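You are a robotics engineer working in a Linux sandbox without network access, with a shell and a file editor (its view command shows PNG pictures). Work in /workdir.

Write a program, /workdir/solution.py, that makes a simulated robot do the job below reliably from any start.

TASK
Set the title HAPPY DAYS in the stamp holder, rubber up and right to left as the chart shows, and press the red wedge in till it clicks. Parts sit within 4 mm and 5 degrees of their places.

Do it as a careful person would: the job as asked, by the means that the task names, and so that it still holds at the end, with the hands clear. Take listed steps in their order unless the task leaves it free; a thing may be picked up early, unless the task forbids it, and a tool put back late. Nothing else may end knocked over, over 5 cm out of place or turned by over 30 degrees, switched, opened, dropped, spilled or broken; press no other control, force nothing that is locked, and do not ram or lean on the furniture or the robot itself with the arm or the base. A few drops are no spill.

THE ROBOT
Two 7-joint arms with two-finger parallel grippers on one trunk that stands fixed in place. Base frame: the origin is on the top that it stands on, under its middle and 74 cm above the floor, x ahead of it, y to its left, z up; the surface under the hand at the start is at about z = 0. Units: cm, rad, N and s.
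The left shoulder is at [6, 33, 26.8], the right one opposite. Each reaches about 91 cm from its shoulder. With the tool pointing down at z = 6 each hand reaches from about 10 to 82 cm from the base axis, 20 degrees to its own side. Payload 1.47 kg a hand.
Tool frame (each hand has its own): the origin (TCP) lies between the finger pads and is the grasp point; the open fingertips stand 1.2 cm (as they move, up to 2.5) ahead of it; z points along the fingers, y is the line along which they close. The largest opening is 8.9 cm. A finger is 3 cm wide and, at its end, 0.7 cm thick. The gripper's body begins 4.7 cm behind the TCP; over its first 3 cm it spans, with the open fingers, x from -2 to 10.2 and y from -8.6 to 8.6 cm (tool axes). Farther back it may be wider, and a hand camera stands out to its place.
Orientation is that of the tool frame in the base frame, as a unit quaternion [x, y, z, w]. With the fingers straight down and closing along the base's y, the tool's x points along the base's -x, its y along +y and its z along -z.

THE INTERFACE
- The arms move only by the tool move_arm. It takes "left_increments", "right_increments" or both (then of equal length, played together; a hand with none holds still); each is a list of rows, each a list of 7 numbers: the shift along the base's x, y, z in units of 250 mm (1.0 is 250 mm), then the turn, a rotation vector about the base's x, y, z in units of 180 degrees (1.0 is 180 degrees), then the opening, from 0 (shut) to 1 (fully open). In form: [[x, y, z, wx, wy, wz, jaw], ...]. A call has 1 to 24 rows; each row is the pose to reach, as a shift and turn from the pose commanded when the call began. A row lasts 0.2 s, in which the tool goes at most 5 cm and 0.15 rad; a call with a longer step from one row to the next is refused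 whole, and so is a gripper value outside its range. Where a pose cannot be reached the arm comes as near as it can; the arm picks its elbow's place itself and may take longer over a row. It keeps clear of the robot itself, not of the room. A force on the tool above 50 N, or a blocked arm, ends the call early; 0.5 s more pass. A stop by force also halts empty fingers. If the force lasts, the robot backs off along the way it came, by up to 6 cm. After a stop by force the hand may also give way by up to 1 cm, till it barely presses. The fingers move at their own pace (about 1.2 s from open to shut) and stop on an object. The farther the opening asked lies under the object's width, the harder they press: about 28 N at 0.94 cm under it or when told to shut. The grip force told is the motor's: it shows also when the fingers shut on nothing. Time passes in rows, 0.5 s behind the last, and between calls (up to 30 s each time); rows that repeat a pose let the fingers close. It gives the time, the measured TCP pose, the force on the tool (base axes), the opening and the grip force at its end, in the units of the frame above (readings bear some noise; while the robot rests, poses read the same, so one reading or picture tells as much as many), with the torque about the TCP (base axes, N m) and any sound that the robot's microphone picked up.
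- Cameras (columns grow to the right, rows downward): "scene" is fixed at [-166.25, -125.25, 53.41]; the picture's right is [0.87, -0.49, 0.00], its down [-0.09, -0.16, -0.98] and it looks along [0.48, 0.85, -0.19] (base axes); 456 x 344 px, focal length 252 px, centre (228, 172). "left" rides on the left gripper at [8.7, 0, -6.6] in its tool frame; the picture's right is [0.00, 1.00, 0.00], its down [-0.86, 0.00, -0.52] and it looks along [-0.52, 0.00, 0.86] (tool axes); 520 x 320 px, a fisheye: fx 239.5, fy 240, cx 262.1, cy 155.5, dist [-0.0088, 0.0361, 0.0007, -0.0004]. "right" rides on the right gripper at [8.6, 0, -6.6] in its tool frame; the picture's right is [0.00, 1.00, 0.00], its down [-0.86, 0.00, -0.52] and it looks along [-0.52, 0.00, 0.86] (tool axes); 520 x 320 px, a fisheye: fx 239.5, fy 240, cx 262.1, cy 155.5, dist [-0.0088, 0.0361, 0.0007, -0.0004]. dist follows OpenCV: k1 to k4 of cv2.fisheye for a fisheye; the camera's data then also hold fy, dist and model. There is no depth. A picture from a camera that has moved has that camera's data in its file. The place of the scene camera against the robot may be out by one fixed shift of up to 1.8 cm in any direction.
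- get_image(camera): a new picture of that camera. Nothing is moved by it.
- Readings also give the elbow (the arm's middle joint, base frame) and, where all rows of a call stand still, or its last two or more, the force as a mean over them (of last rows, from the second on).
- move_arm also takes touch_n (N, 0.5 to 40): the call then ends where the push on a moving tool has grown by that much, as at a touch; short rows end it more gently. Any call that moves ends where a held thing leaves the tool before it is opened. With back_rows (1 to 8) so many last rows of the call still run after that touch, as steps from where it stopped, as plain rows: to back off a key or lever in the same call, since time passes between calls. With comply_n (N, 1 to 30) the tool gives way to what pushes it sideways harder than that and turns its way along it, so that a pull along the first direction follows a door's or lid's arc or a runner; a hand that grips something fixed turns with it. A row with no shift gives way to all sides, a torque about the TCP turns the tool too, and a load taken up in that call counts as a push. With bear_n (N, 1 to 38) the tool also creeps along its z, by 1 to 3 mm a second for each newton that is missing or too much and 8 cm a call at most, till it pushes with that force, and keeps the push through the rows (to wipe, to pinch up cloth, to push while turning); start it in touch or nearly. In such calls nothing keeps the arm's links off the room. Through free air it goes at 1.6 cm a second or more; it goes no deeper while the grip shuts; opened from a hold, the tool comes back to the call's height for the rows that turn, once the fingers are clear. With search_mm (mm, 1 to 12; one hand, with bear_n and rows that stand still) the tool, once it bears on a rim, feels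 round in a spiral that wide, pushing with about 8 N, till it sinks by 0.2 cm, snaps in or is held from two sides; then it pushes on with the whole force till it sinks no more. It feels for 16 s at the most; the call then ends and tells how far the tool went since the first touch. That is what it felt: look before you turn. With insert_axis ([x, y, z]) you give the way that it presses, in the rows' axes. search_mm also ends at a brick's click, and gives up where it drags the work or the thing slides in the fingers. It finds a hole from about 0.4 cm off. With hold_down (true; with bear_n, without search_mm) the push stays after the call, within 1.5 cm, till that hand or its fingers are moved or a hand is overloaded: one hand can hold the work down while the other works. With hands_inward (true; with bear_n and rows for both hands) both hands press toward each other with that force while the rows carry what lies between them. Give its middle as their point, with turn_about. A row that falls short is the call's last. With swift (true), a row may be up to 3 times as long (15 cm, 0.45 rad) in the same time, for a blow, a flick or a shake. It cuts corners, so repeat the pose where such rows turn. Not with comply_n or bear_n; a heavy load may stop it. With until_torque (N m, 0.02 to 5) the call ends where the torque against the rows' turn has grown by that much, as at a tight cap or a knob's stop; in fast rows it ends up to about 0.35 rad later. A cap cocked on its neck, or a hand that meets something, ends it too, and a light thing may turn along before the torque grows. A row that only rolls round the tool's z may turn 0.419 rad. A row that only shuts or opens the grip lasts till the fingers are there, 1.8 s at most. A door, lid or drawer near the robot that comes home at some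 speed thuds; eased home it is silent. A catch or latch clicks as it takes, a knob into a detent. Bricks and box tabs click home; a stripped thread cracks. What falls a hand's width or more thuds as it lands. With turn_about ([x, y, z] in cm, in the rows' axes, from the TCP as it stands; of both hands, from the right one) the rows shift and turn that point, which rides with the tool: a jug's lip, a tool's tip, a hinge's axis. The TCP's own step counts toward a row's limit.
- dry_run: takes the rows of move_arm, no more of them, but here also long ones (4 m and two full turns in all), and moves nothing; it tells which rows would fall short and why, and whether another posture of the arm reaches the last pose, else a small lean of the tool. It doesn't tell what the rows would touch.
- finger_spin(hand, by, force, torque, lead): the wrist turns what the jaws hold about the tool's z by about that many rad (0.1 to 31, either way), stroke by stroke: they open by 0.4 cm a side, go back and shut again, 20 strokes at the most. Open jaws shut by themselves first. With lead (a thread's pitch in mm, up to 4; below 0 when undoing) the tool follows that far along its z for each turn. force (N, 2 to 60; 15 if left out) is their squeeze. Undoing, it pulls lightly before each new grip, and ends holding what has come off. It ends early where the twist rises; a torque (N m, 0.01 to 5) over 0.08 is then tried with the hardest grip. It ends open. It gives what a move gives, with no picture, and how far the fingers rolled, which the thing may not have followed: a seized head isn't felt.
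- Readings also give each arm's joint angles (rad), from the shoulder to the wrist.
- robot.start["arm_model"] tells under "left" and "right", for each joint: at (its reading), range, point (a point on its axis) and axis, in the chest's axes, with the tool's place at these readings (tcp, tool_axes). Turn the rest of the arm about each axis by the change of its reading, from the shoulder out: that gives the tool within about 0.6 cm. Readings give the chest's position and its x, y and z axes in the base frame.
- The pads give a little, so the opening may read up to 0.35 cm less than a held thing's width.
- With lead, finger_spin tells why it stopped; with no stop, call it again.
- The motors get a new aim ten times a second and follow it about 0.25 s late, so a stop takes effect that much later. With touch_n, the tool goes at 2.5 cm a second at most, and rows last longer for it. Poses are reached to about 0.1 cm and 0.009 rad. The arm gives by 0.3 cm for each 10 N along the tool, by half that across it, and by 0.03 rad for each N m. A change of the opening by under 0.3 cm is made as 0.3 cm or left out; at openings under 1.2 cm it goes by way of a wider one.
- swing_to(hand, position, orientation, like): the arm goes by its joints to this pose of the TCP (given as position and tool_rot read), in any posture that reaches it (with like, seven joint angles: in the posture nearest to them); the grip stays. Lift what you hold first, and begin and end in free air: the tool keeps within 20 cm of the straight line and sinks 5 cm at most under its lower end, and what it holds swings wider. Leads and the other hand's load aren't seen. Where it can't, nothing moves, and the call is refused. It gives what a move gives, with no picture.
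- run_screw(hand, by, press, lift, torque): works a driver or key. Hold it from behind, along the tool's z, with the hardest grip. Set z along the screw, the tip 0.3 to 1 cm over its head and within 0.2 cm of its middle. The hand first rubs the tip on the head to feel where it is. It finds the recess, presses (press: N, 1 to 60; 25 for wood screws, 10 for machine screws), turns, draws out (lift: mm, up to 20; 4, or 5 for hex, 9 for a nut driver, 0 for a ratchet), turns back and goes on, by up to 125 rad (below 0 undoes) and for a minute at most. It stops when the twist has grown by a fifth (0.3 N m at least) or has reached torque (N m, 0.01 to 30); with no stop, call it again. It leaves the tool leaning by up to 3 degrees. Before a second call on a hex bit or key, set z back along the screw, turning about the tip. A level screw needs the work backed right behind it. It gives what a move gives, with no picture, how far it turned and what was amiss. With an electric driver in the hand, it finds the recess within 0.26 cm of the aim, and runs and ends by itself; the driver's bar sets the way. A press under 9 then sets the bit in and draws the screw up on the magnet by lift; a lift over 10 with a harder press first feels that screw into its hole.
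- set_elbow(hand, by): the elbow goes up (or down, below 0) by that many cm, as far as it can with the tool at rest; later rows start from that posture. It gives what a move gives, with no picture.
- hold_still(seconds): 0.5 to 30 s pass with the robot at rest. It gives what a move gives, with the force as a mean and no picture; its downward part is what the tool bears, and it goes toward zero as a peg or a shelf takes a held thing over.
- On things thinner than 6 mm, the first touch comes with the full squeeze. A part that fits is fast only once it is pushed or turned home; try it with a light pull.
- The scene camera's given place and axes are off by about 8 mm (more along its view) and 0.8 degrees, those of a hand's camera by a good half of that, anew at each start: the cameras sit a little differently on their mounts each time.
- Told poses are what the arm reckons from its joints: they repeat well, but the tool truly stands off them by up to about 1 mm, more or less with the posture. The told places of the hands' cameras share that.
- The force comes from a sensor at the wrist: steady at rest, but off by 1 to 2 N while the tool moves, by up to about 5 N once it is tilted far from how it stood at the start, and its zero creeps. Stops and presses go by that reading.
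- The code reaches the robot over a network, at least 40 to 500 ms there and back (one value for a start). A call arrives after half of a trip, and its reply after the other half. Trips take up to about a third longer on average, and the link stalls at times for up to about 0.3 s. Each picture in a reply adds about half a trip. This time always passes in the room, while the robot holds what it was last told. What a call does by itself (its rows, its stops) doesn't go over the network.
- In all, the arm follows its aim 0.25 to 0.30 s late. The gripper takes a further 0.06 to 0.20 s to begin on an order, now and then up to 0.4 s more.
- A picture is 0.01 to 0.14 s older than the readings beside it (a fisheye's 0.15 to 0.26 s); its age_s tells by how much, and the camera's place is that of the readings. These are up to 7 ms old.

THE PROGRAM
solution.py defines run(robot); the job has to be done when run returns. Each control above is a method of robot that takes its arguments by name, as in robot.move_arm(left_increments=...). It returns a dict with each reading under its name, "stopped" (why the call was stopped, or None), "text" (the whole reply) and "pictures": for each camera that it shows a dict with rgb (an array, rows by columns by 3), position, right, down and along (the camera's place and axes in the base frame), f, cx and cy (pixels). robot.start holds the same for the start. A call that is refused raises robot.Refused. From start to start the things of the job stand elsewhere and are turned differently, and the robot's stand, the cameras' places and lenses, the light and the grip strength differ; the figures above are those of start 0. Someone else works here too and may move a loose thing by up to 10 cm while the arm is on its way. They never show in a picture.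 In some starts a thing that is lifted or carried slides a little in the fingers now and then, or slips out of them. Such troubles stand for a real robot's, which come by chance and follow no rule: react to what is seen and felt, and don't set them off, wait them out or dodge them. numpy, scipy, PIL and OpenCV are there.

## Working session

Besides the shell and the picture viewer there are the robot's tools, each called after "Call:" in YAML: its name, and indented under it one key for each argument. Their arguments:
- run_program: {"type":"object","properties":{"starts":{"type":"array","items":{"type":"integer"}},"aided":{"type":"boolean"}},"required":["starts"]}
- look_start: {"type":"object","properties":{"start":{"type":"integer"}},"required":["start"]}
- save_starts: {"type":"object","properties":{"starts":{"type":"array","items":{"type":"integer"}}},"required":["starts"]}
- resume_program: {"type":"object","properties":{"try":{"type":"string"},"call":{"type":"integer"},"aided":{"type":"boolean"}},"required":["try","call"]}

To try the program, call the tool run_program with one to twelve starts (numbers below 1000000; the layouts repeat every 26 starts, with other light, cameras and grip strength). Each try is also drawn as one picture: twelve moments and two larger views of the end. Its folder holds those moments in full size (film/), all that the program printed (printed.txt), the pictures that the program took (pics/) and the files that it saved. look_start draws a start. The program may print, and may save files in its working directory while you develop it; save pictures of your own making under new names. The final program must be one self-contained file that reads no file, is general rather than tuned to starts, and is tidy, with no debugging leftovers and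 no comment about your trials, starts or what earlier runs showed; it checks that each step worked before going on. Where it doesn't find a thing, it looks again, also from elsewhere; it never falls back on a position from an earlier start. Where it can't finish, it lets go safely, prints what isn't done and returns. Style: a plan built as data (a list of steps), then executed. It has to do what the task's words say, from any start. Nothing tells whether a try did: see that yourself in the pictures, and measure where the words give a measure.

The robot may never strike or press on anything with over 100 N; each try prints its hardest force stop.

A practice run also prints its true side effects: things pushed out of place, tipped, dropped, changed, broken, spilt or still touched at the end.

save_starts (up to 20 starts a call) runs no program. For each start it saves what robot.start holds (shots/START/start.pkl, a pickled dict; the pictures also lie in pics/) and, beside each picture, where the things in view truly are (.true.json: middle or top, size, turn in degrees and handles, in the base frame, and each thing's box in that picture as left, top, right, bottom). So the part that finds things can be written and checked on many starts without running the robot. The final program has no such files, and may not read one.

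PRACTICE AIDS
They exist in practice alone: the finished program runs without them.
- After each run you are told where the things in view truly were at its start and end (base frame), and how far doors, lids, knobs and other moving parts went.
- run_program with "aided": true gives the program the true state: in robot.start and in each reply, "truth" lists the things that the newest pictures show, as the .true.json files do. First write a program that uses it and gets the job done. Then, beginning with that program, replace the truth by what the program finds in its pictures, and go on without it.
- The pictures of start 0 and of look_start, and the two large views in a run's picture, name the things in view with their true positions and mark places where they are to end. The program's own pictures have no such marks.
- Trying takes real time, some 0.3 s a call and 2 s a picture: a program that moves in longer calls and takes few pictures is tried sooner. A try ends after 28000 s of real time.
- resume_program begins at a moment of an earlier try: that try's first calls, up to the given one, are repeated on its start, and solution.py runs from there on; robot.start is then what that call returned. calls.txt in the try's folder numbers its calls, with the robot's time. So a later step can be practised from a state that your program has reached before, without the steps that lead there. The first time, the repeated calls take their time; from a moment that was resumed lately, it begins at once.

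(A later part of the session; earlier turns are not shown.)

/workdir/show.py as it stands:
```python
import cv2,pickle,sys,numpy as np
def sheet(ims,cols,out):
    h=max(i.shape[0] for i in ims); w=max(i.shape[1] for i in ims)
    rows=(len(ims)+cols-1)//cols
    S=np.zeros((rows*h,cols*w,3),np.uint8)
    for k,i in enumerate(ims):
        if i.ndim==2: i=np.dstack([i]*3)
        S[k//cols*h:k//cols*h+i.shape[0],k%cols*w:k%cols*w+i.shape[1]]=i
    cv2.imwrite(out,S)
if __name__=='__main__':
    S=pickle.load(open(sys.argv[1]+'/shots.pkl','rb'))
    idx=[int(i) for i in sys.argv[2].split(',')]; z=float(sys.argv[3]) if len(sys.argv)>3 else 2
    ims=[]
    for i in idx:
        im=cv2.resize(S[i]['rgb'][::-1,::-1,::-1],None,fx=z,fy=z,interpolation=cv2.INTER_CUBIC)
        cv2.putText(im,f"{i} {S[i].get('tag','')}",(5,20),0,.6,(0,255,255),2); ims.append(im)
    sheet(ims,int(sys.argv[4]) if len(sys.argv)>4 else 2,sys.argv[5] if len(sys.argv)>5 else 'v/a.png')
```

View /workdir/v/a.png

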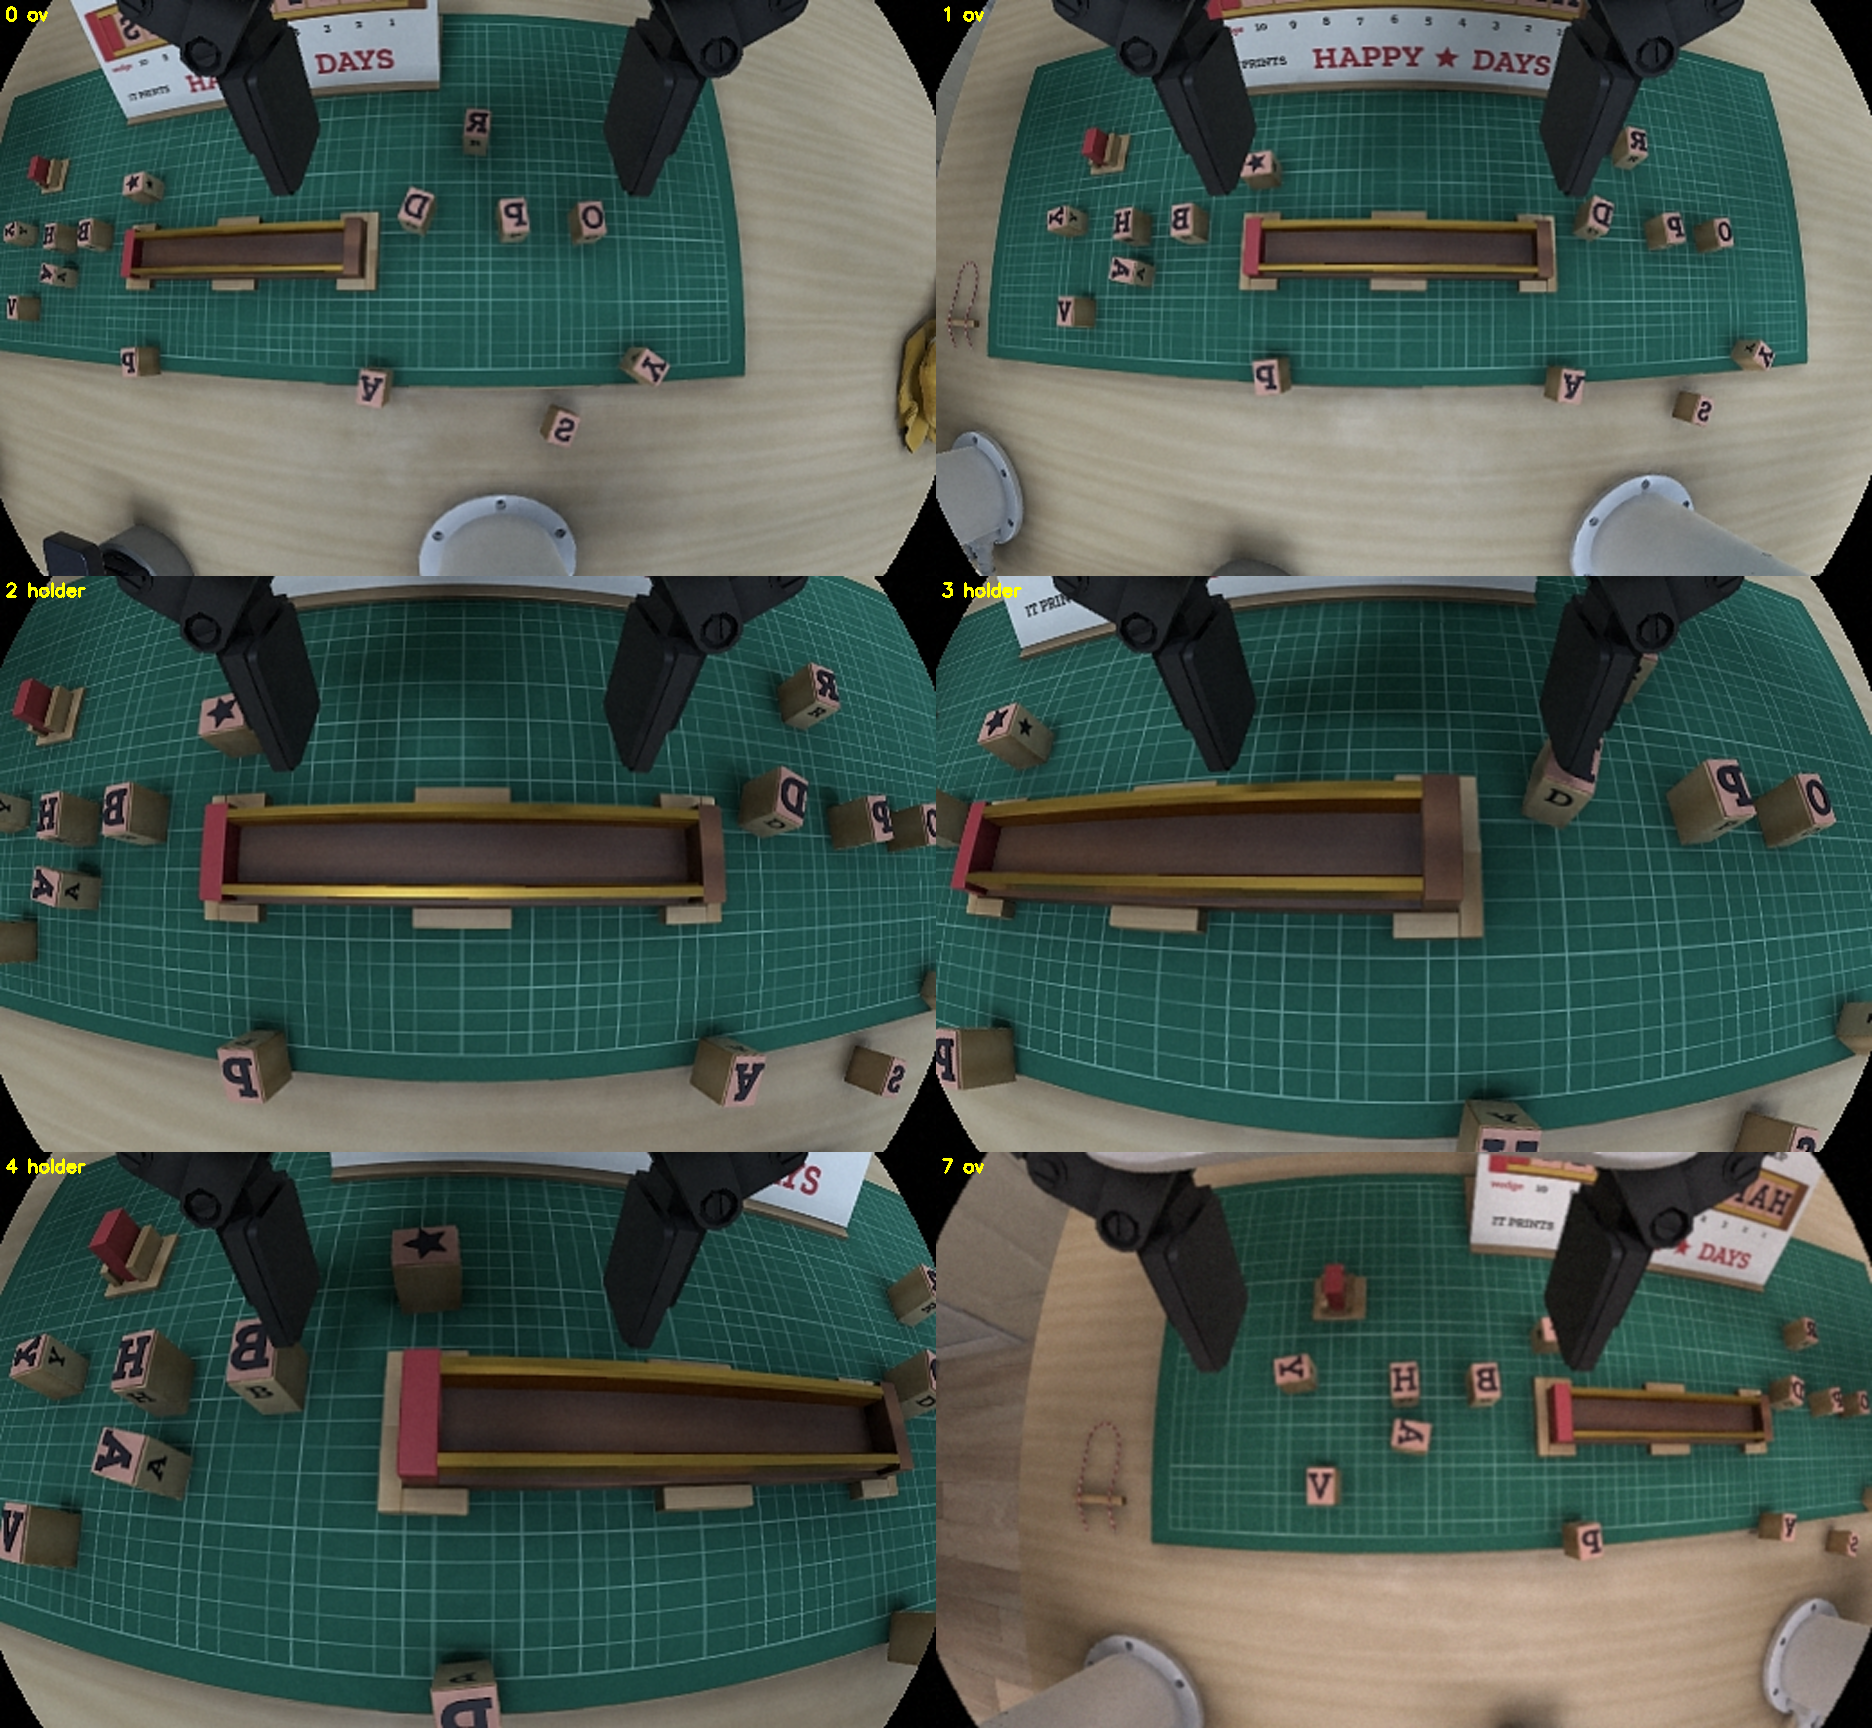

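View /workdir/v/b.png

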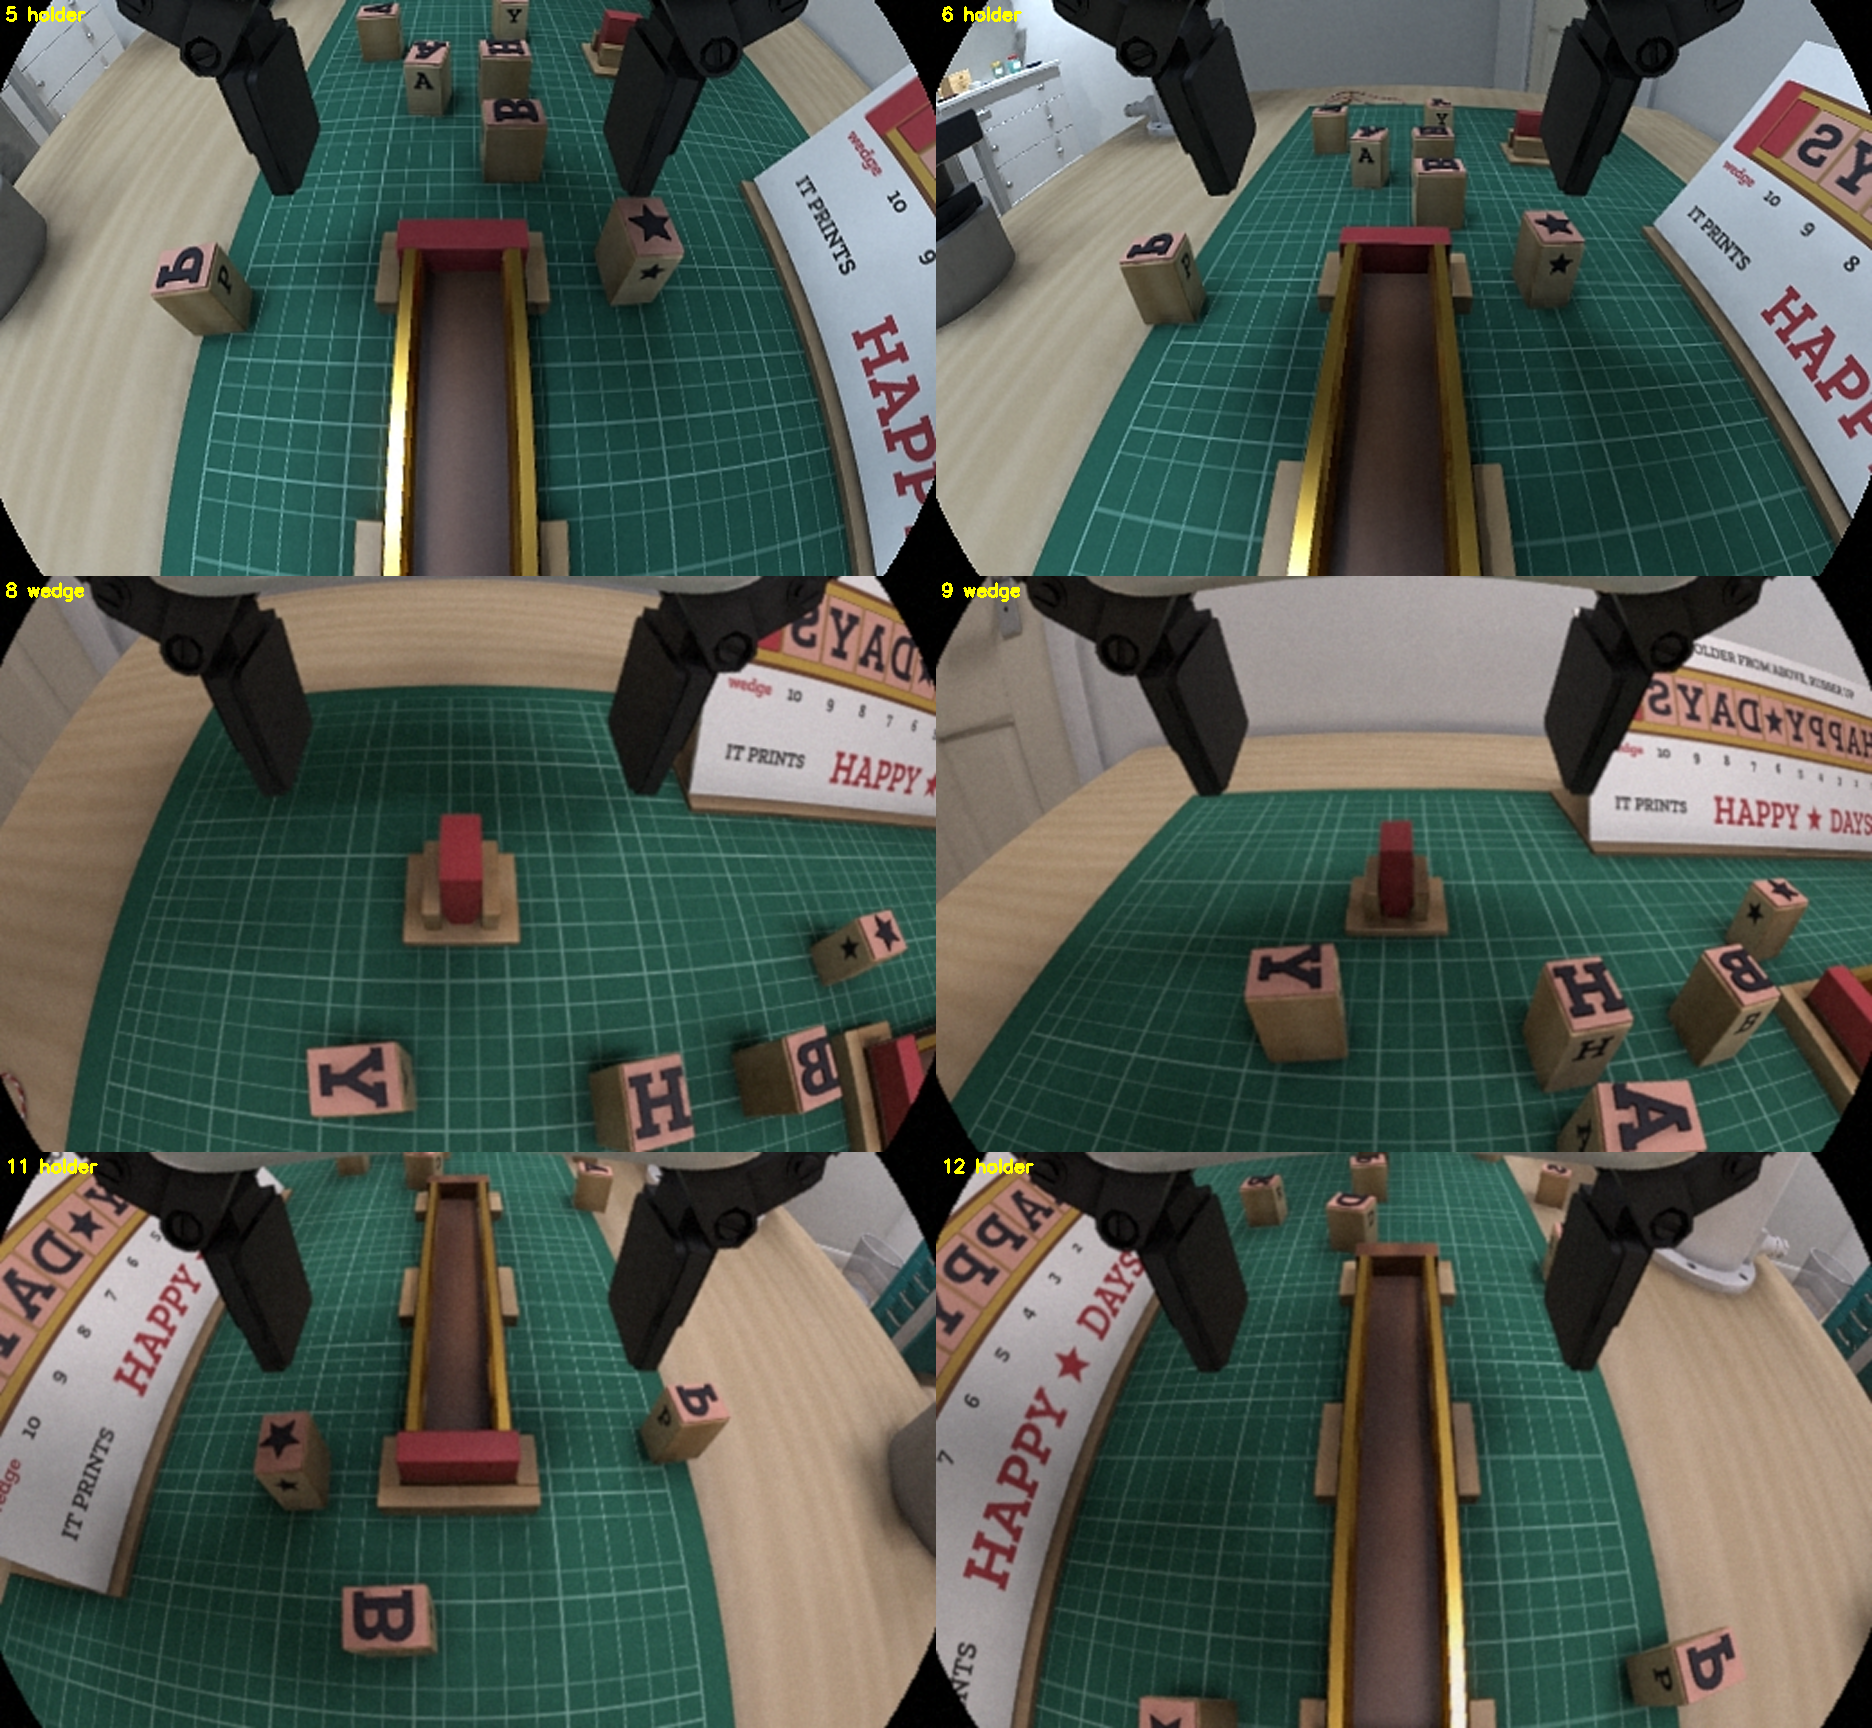

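View /workdir/runs/004_start0/film.png

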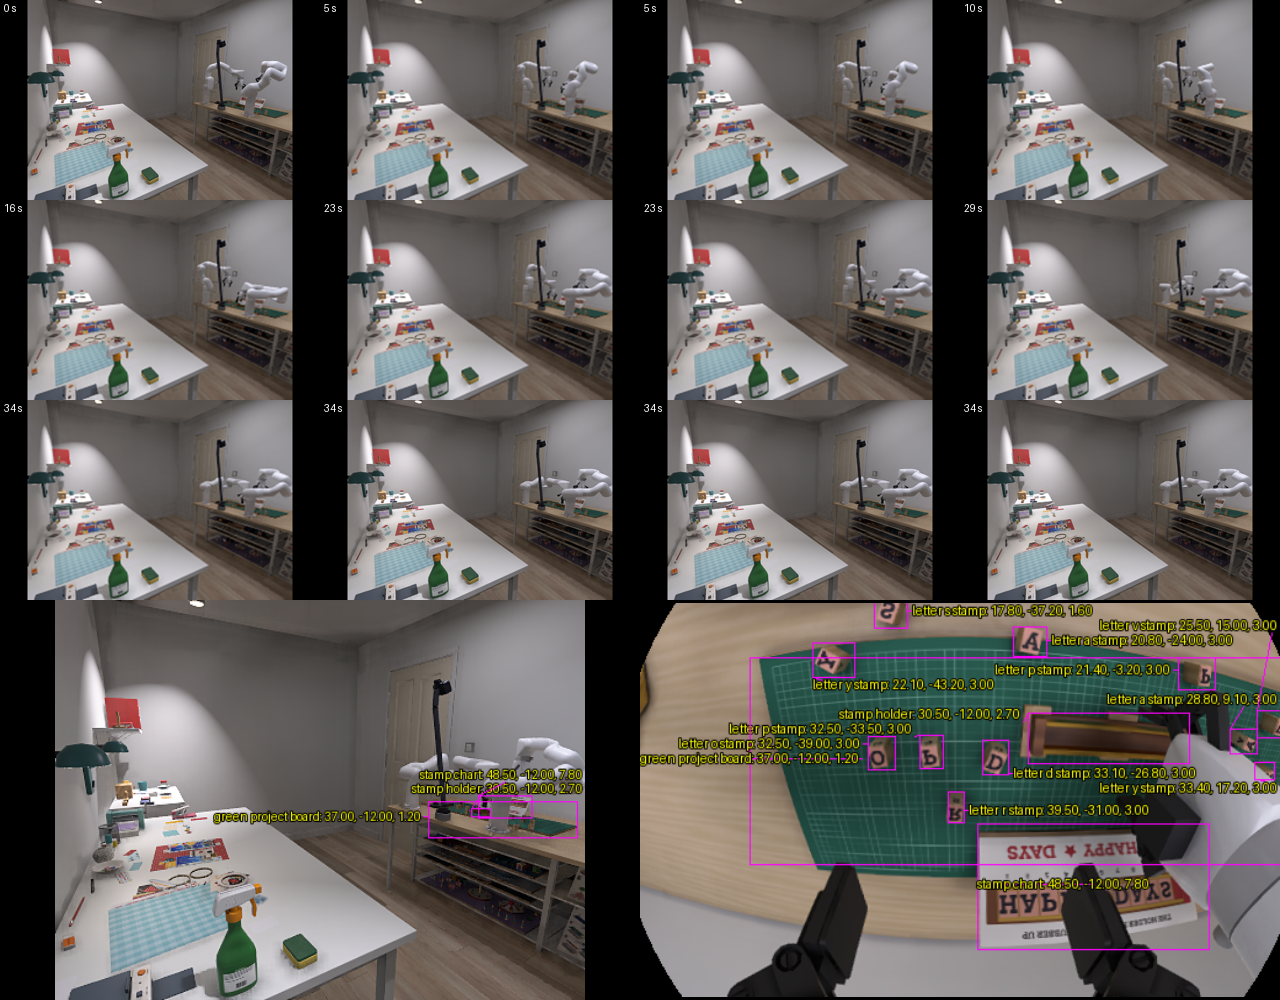

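```bash
cd /workdir; python3 -c "
import cv2,pickle,numpy as np
from show import sheet
A=[];B=[]
for s in range(1,26):
    d=pickle.load(open(f'shots/{s}/start.pkl','rb'))
    a=cv2.resize(d['pictures']['scene']['rgb'][:,:,::-1],None,fx=.8,fy=.8,interpolation=cv2.INTER_AREA); cv2.putText(a,str(s),(5,20),0,.6,(0,255,255),2); A.append(a)
    a=cv2.resize(d['pictures']['left' if s%2 else 'right']['rgb'][::-1,::-1,::-1],None,fx=.7,fy=.7,interpolation=cv2.INTER_AREA); cv2.putText(a,str(s),(5,20),0,.6,(0,255,255),2); B.append(a)
sheet(A,5,'v/a.png');sheet(B,5,'v/b.png')
"
```

```text
(no output)
```

View /workdir/v/a.png

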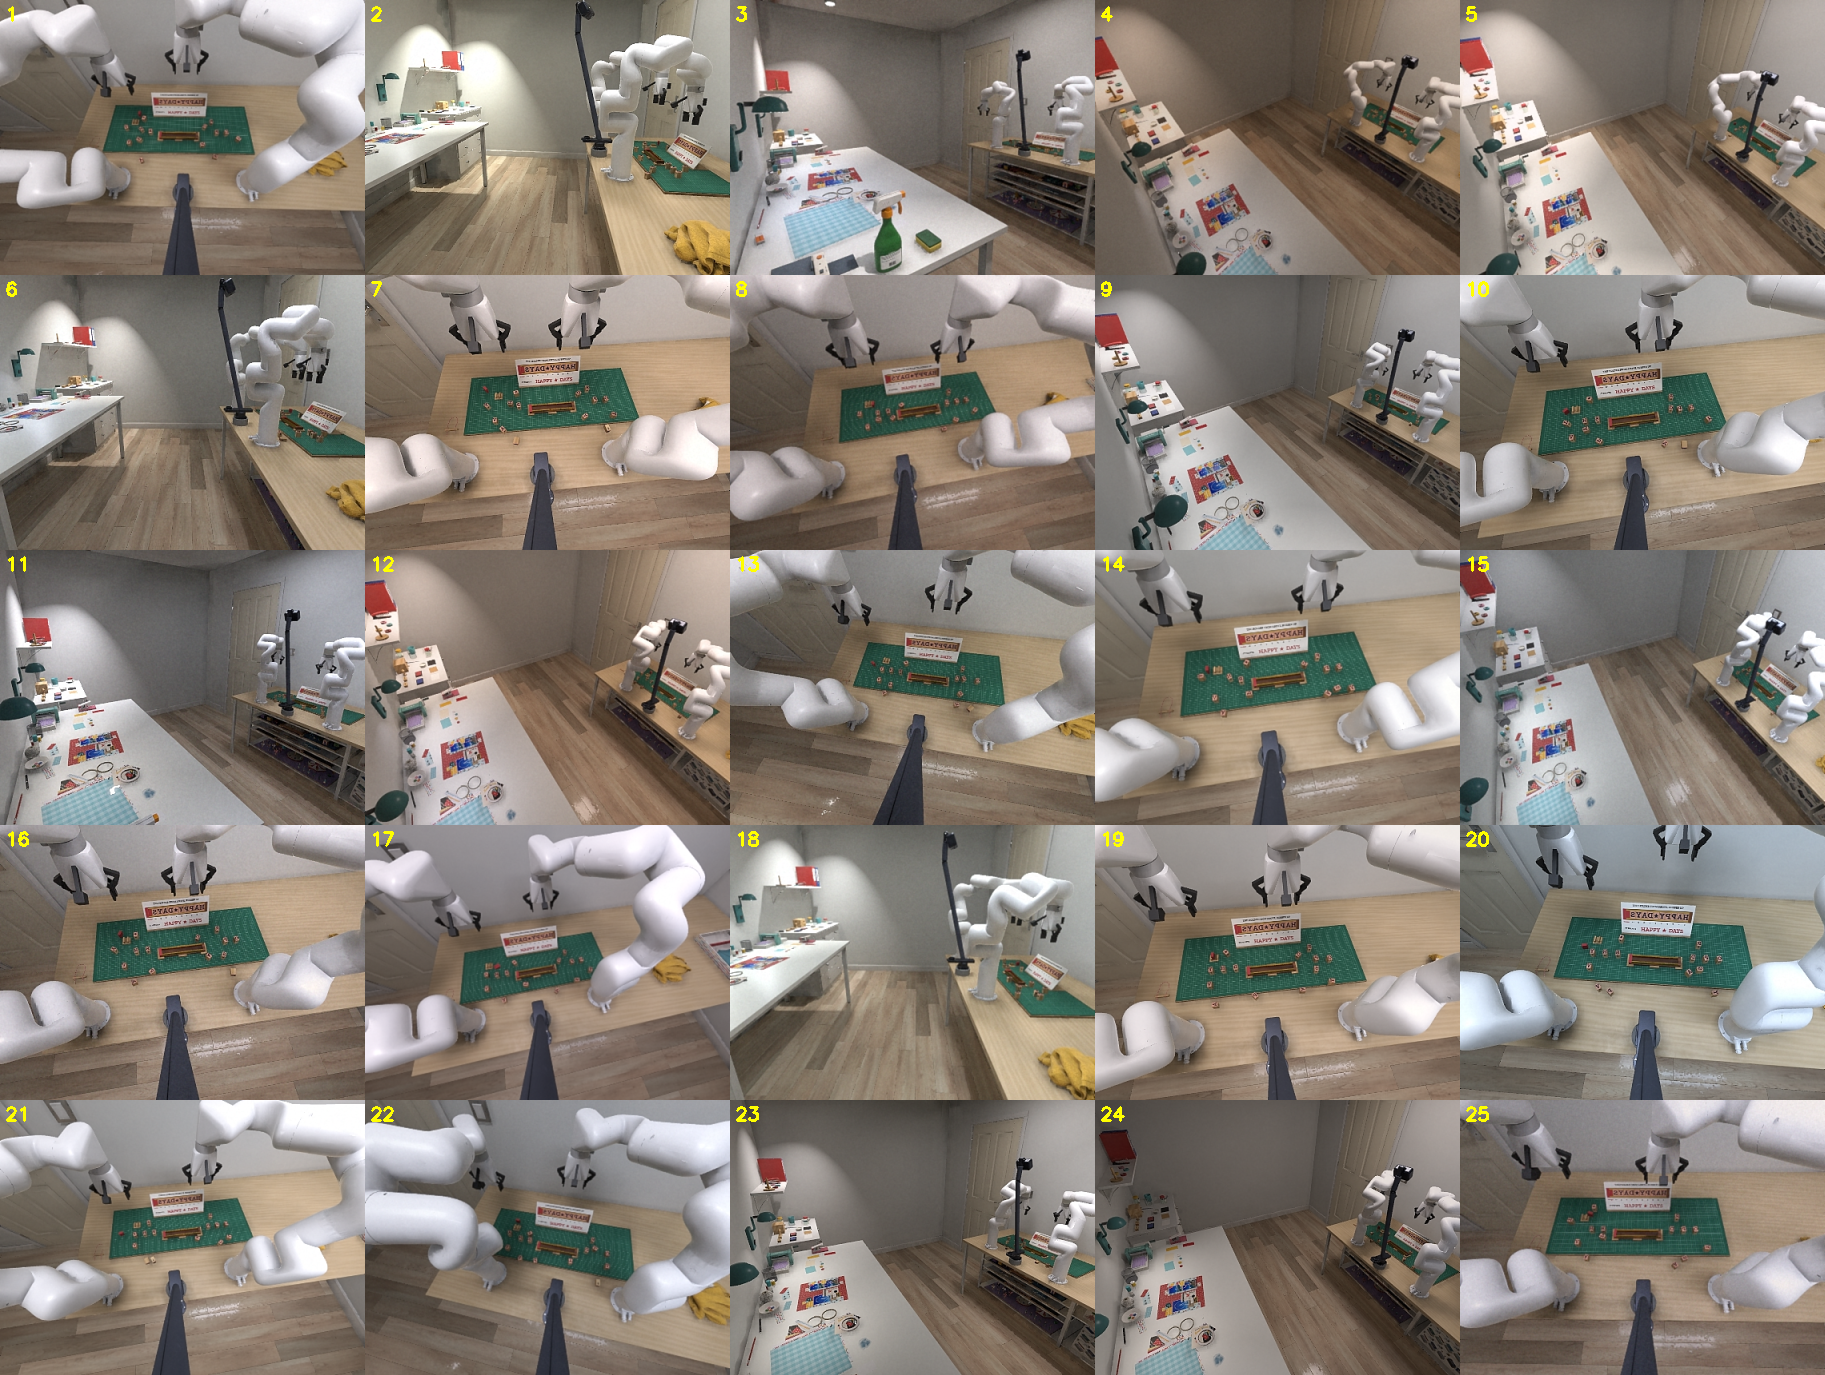

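View /workdir/v/b.png

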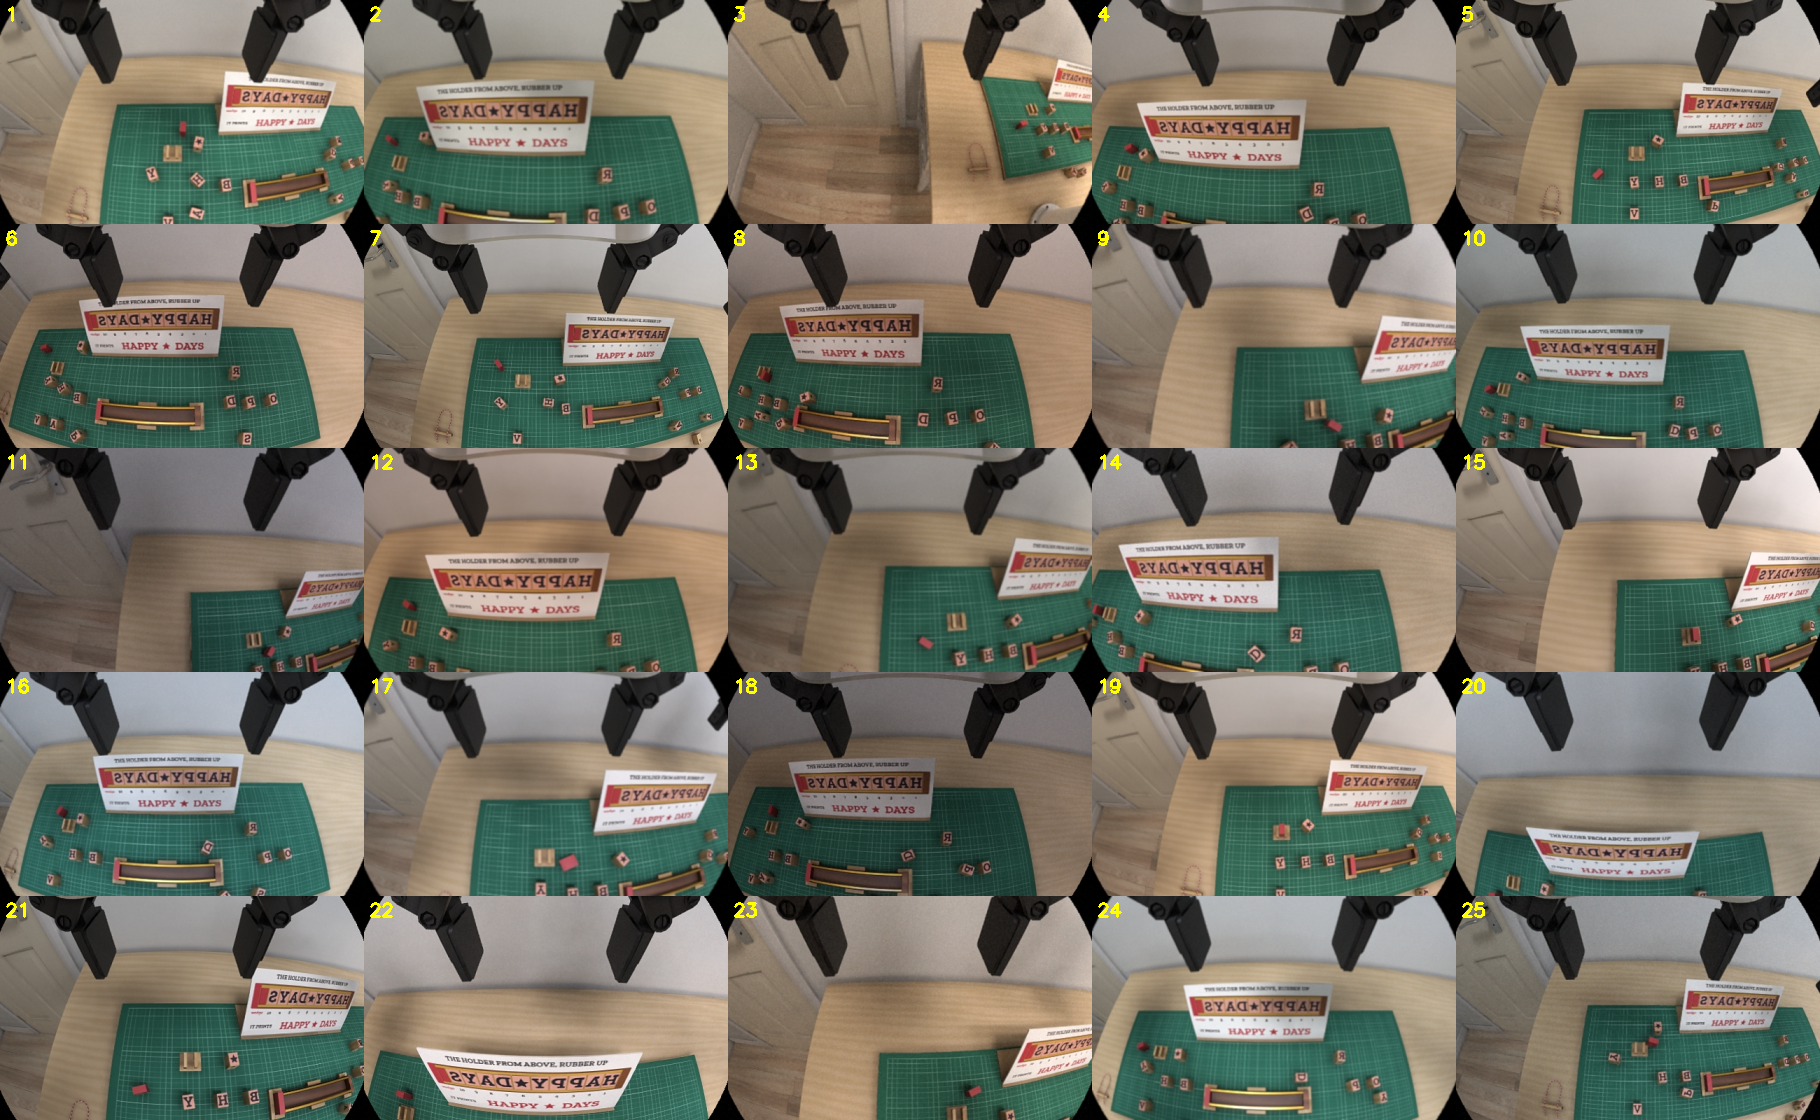

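```bash
cd /workdir; cat > src/a_geo.py <<'E'
import itertools
from dataclasses import dataclass, field

import cv2
import numpy as np
from scipy import ndimage
from scipy.optimize import least_squares
from scipy.spatial.transform import Rotation

HANDS = ("left", "right")
UP = np.array([0.0, 0.0, 1.0])


# ---------------------------------------------------------------- geometry

def turn(axis, degrees):
    return Rotation.from_euler(axis, degrees, degrees=True).as_matrix()


def rotvec(w):
    return cv2.Rodrigues(np.asarray(w, float))[0]


def angle_of(rot):
    return Rotation.from_matrix(rot).as_rotvec()


def pose(position=(0, 0, 0), rot=np.eye(3)):
    out = np.eye(4)
    out[:3, :3], out[:3, 3] = rot, position
    return out


def inv(t):
    return pose(-t[:3, :3].T @ t[:3, 3], t[:3, :3].T)


def apply(t, points):
    return np.asarray(points, float) @ t[:3, :3].T + t[:3, 3]


def shifted(t, by):
    return pose(t[:3, 3] + by, t[:3, :3])


def heading(v):
    return float(np.degrees(np.arctan2(v[1], v[0])))


def unit(v):
    return v / np.maximum(np.linalg.norm(v, axis=-1, keepdims=True), 1e-12)


def tool_rot(yaw, pitch=0.0):
    """Fingers down, the camera looking toward yaw; pitch raises the camera's side."""
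    return turn("z", yaw) @ np.diag([-1.0, 1.0, -1.0]) @ turn("y", pitch)

E
cat > src/b_kin.py <<'E'

# -------------------------------------------------------------- kinematics

class Arm:
    """The joint chain of one arm, for choosing postures with the elbow up."""

    def __init__(self, model, chest):
        self.at = np.array(model["at"])
        self.range = np.array(model["range"])
        self.points = apply(chest, model["point"])
        self.axes = unit(np.array(model["axis"]) @ chest[:3, :3].T)
        self.tool = chest @ pose(model["tcp"], Rotation.from_matrix(np.array(model["tool_axes"]).T).as_matrix())
        self.shoulder = self.points[0]

    def forward(self, q):
        rot, shift = np.eye(3), np.zeros(3)
        points, axes = np.empty((7, 3)), np.empty((7, 3))
        for i in range(7):
            points[i], axes[i] = rot @ self.points[i] + shift, rot @ self.axes[i]
            rot = rot @ rotvec(self.axes[i] * (q[i] - self.at[i]))
            shift = points[i] - rot @ self.points[i]
        return pose(shift, rot) @ self.tool, points, axes

    def solve(self, target, seed):
        """Joint angles for a tool pose, with the upper arm's twist kept as in seed."""
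        q, free = np.array(seed, float), [0, 1, 3, 4, 5, 6]
        for _ in range(40):
            tool, points, axes = self.forward(q)
            miss = np.r_[(target[:3, 3] - tool[:3, 3]) / 30, cv2.Rodrigues(target[:3, :3] @ tool[:3, :3].T)[0][:, 0]]
            if np.abs(miss).max() < 5e-4:
                return q
            jac = np.vstack([np.cross(axes, tool[:3, 3] - points).T / 30, axes.T])[:, free]
            step = np.linalg.solve(jac.T @ jac + 1e-4 * np.eye(6), jac.T @ miss)
            q[free] += step * min(1.0, 0.4 / np.abs(step).max())
        return None

    def margin(self, q):
        return float(np.minimum(q - self.range[:, 0], self.range[:, 1] - q).min())

    def postures(self, target):
        """Postures that reach a pose, the most natural one first."""
        seed = np.array([0.0, 0.0, 0.0, 1.9, 0.0, 1.24, 0.0])
        wrist = target[:3, 3] - 24 * target[:3, 2]
        swing = heading(wrist - self.shoulder) - heading(self.forward(seed)[0][:3, 3] - self.shoulder)
        seed[0] = np.radians(swing) * np.sign(self.axes[0, 2])
        tool, _, axes = self.forward(seed)
        seed[6] = np.radians(heading(target[:3, 1]) - heading(tool[:3, 1])) * np.sign(axes[6, 2])
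        for twist in (0.0, 0.35, -0.35, 0.7, -0.7):
            seed[2] = twist
            q = self.solve(target, seed)
            if q is not None:
                q[[4, 6]] = (q[[4, 6]] + np.pi) % (2 * np.pi) - np.pi
                if self.margin(q) > 0.12:
                    yield q

E
cat > src/xlib2.py <<'E'
import pickle
class X:
    def __init__(s, robot):
        s.r = robot; s.last = robot.start; s.jaw = {h: min(1,robot.start[h+'_width']/8.88) for h in HANDS}; s.shots = []
        st=robot.start
        am=st.get('arm_model') or ARM_MODEL
        s.arm={h:Arm(am[h],pose(st['chest position'],np.array(st['chest axes']).T)) for h in HANDS}
        s.T={}; s.note(st)
    def note(s,r):
        for t in r.get('truth') or []:
            for k in [k for k in s.T if k[0]==t['name'] and np.hypot(k[1]-t['centre'][0],k[2]-t['centre'][1])<1]: del s.T[k]
            s.T[(t['name'],*t['centre'][:2])]=t
    def pose(s, h):
        return pose(s.last[h+'_position'], Rotation.from_quat(s.last[h+'_tool_rot']).as_matrix())
    def go(s, h, T, jaw=None, step=4.5, rep=0, **kw):
        if jaw is not None: s.jaw[h] = jaw
        T0=s.pose(h); d=T[:3,3]-T0[:3,3]; w=angle_of(T[:3,:3]@T0[:3,:3].T)
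        n = int(max(1, np.ceil(np.linalg.norm(d)/step), np.ceil(np.linalg.norm(w)/.14)))
        rows=[[float(v) for v in (*(d*k/n/25), *(w*k/n/np.pi), s.jaw[h])] for k in list(range(1, n+1))+[n]*rep]
        s.last = s.r.move_arm(**{h+'_increments': rows}, **kw)
        return s.last
    def swing(s,h,T):
        for q in s.arm[h].postures(T):
            try:
                t0=s.last['time_s']
                s.last=s.r.swing_to(hand=h,position=T[:3,3].tolist(),orientation=Rotation.from_matrix(T[:3,:3]).as_quat().tolist(),like=q.tolist())
                e=inv(T)@s.pose(h)
                print('swing',h,T[:3,3].round(1),'dq',np.abs(q-s.last[h+'_joint angles']).max().round(2),'err',e[:3,3].round(2),np.degrees(angle_of(e[:3,:3])).round(1),'t',round(s.last['time_s']-t0,1),s.last['stopped'],q.round(1))
                return True
            except s.r.Refused as e: print('refused',h,T[:3,3].round(1),q.round(1),e)
        print('no posture',h,T[:3,3].round(1)); return False
    def grip(s, h, jaw):
        s.jaw[h] = jaw
        s.last = s.r.move_arm(**{h+'_increments': [[0,0,0,0,0,0,jaw]]})
        return s.last
    def shot(s, h, tag=''):
        r = s.r.get_image(camera=h); s.note(r)
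        p = dict(r['pictures'][h]); p['tag'] = tag; p['hand'] = h; p['tcp'] = s.pose(h); p['truth'] = r.get('truth'); p['width']=s.last[h+'_width']; p['q']=s.last[h+'_joint angles']
        s.shots.append(p)
        return p
    def save(s): pickle.dump(s.shots, open('shots.pkl', 'wb'))
    def vpose(s,target,dist,yaw,pitch):
        R = tool_rot(yaw, pitch)
        cam = np.array(target) - dist * (R @ np.array([-.517, 0, .856]))
        return pose(cam - R @ np.array([8.65, 0, -6.6]),R)
    def view(s, h, target, dist, yaw, pitch, tag=''):
        if s.swing(h,s.vpose(target,dist,yaw,pitch)): return s.shot(h, tag)
    def park(s,h):
        g=1 if h=='left' else -1
        s.swing(h,pose([24,g*55,28],tool_rot(-g*40)))
E
cat src/a_geo.py src/b_kin.py src/xlib2.py - > solution.py <<'E'
def run(robot):
    x = X(robot)
    x.park('right')
    for h,g in (('left',1),('right',-1)):
        x.view(h,[30,g*24,2],30,-g*35,25,'ov')
        x.view(h,[28,g*4,2],30,0,25,'ov')
        x.view(h,[28,g*8,2],27,-g*90,5,'ov')
        x.view(h,[24,g*18,2],28,180,10,'ov')
        x.view(h,[28,g*20,2],27,g*80,5,'ov')
        if h=='left': x.park(h)
    for h,g in (('right',-1),('left',1)):
        for t in list(x.T.values()):
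            c=np.array(t['centre'])
            odd=t['name']=='red wedge' or t.get('tilt')
            near=lambda h:np.hypot(*(c-x.arm[h].shoulder)[:2])
            best=min(HANDS,key=lambda h:abs(near(h)-42))
            if odd and best==h:
                az=heading(c-x.arm[h].shoulder)
                for yaw in (45,135,225,315):
                    T=x.vpose(c,22,az+yaw,-3)
                    if x.swing(h,T): x.shot(h,t['name'])
                x.go(h,shifted(x.pose(h),[0,0,6]))
        x.park(h)
    x.save()
E
```

```text
(no output)
```

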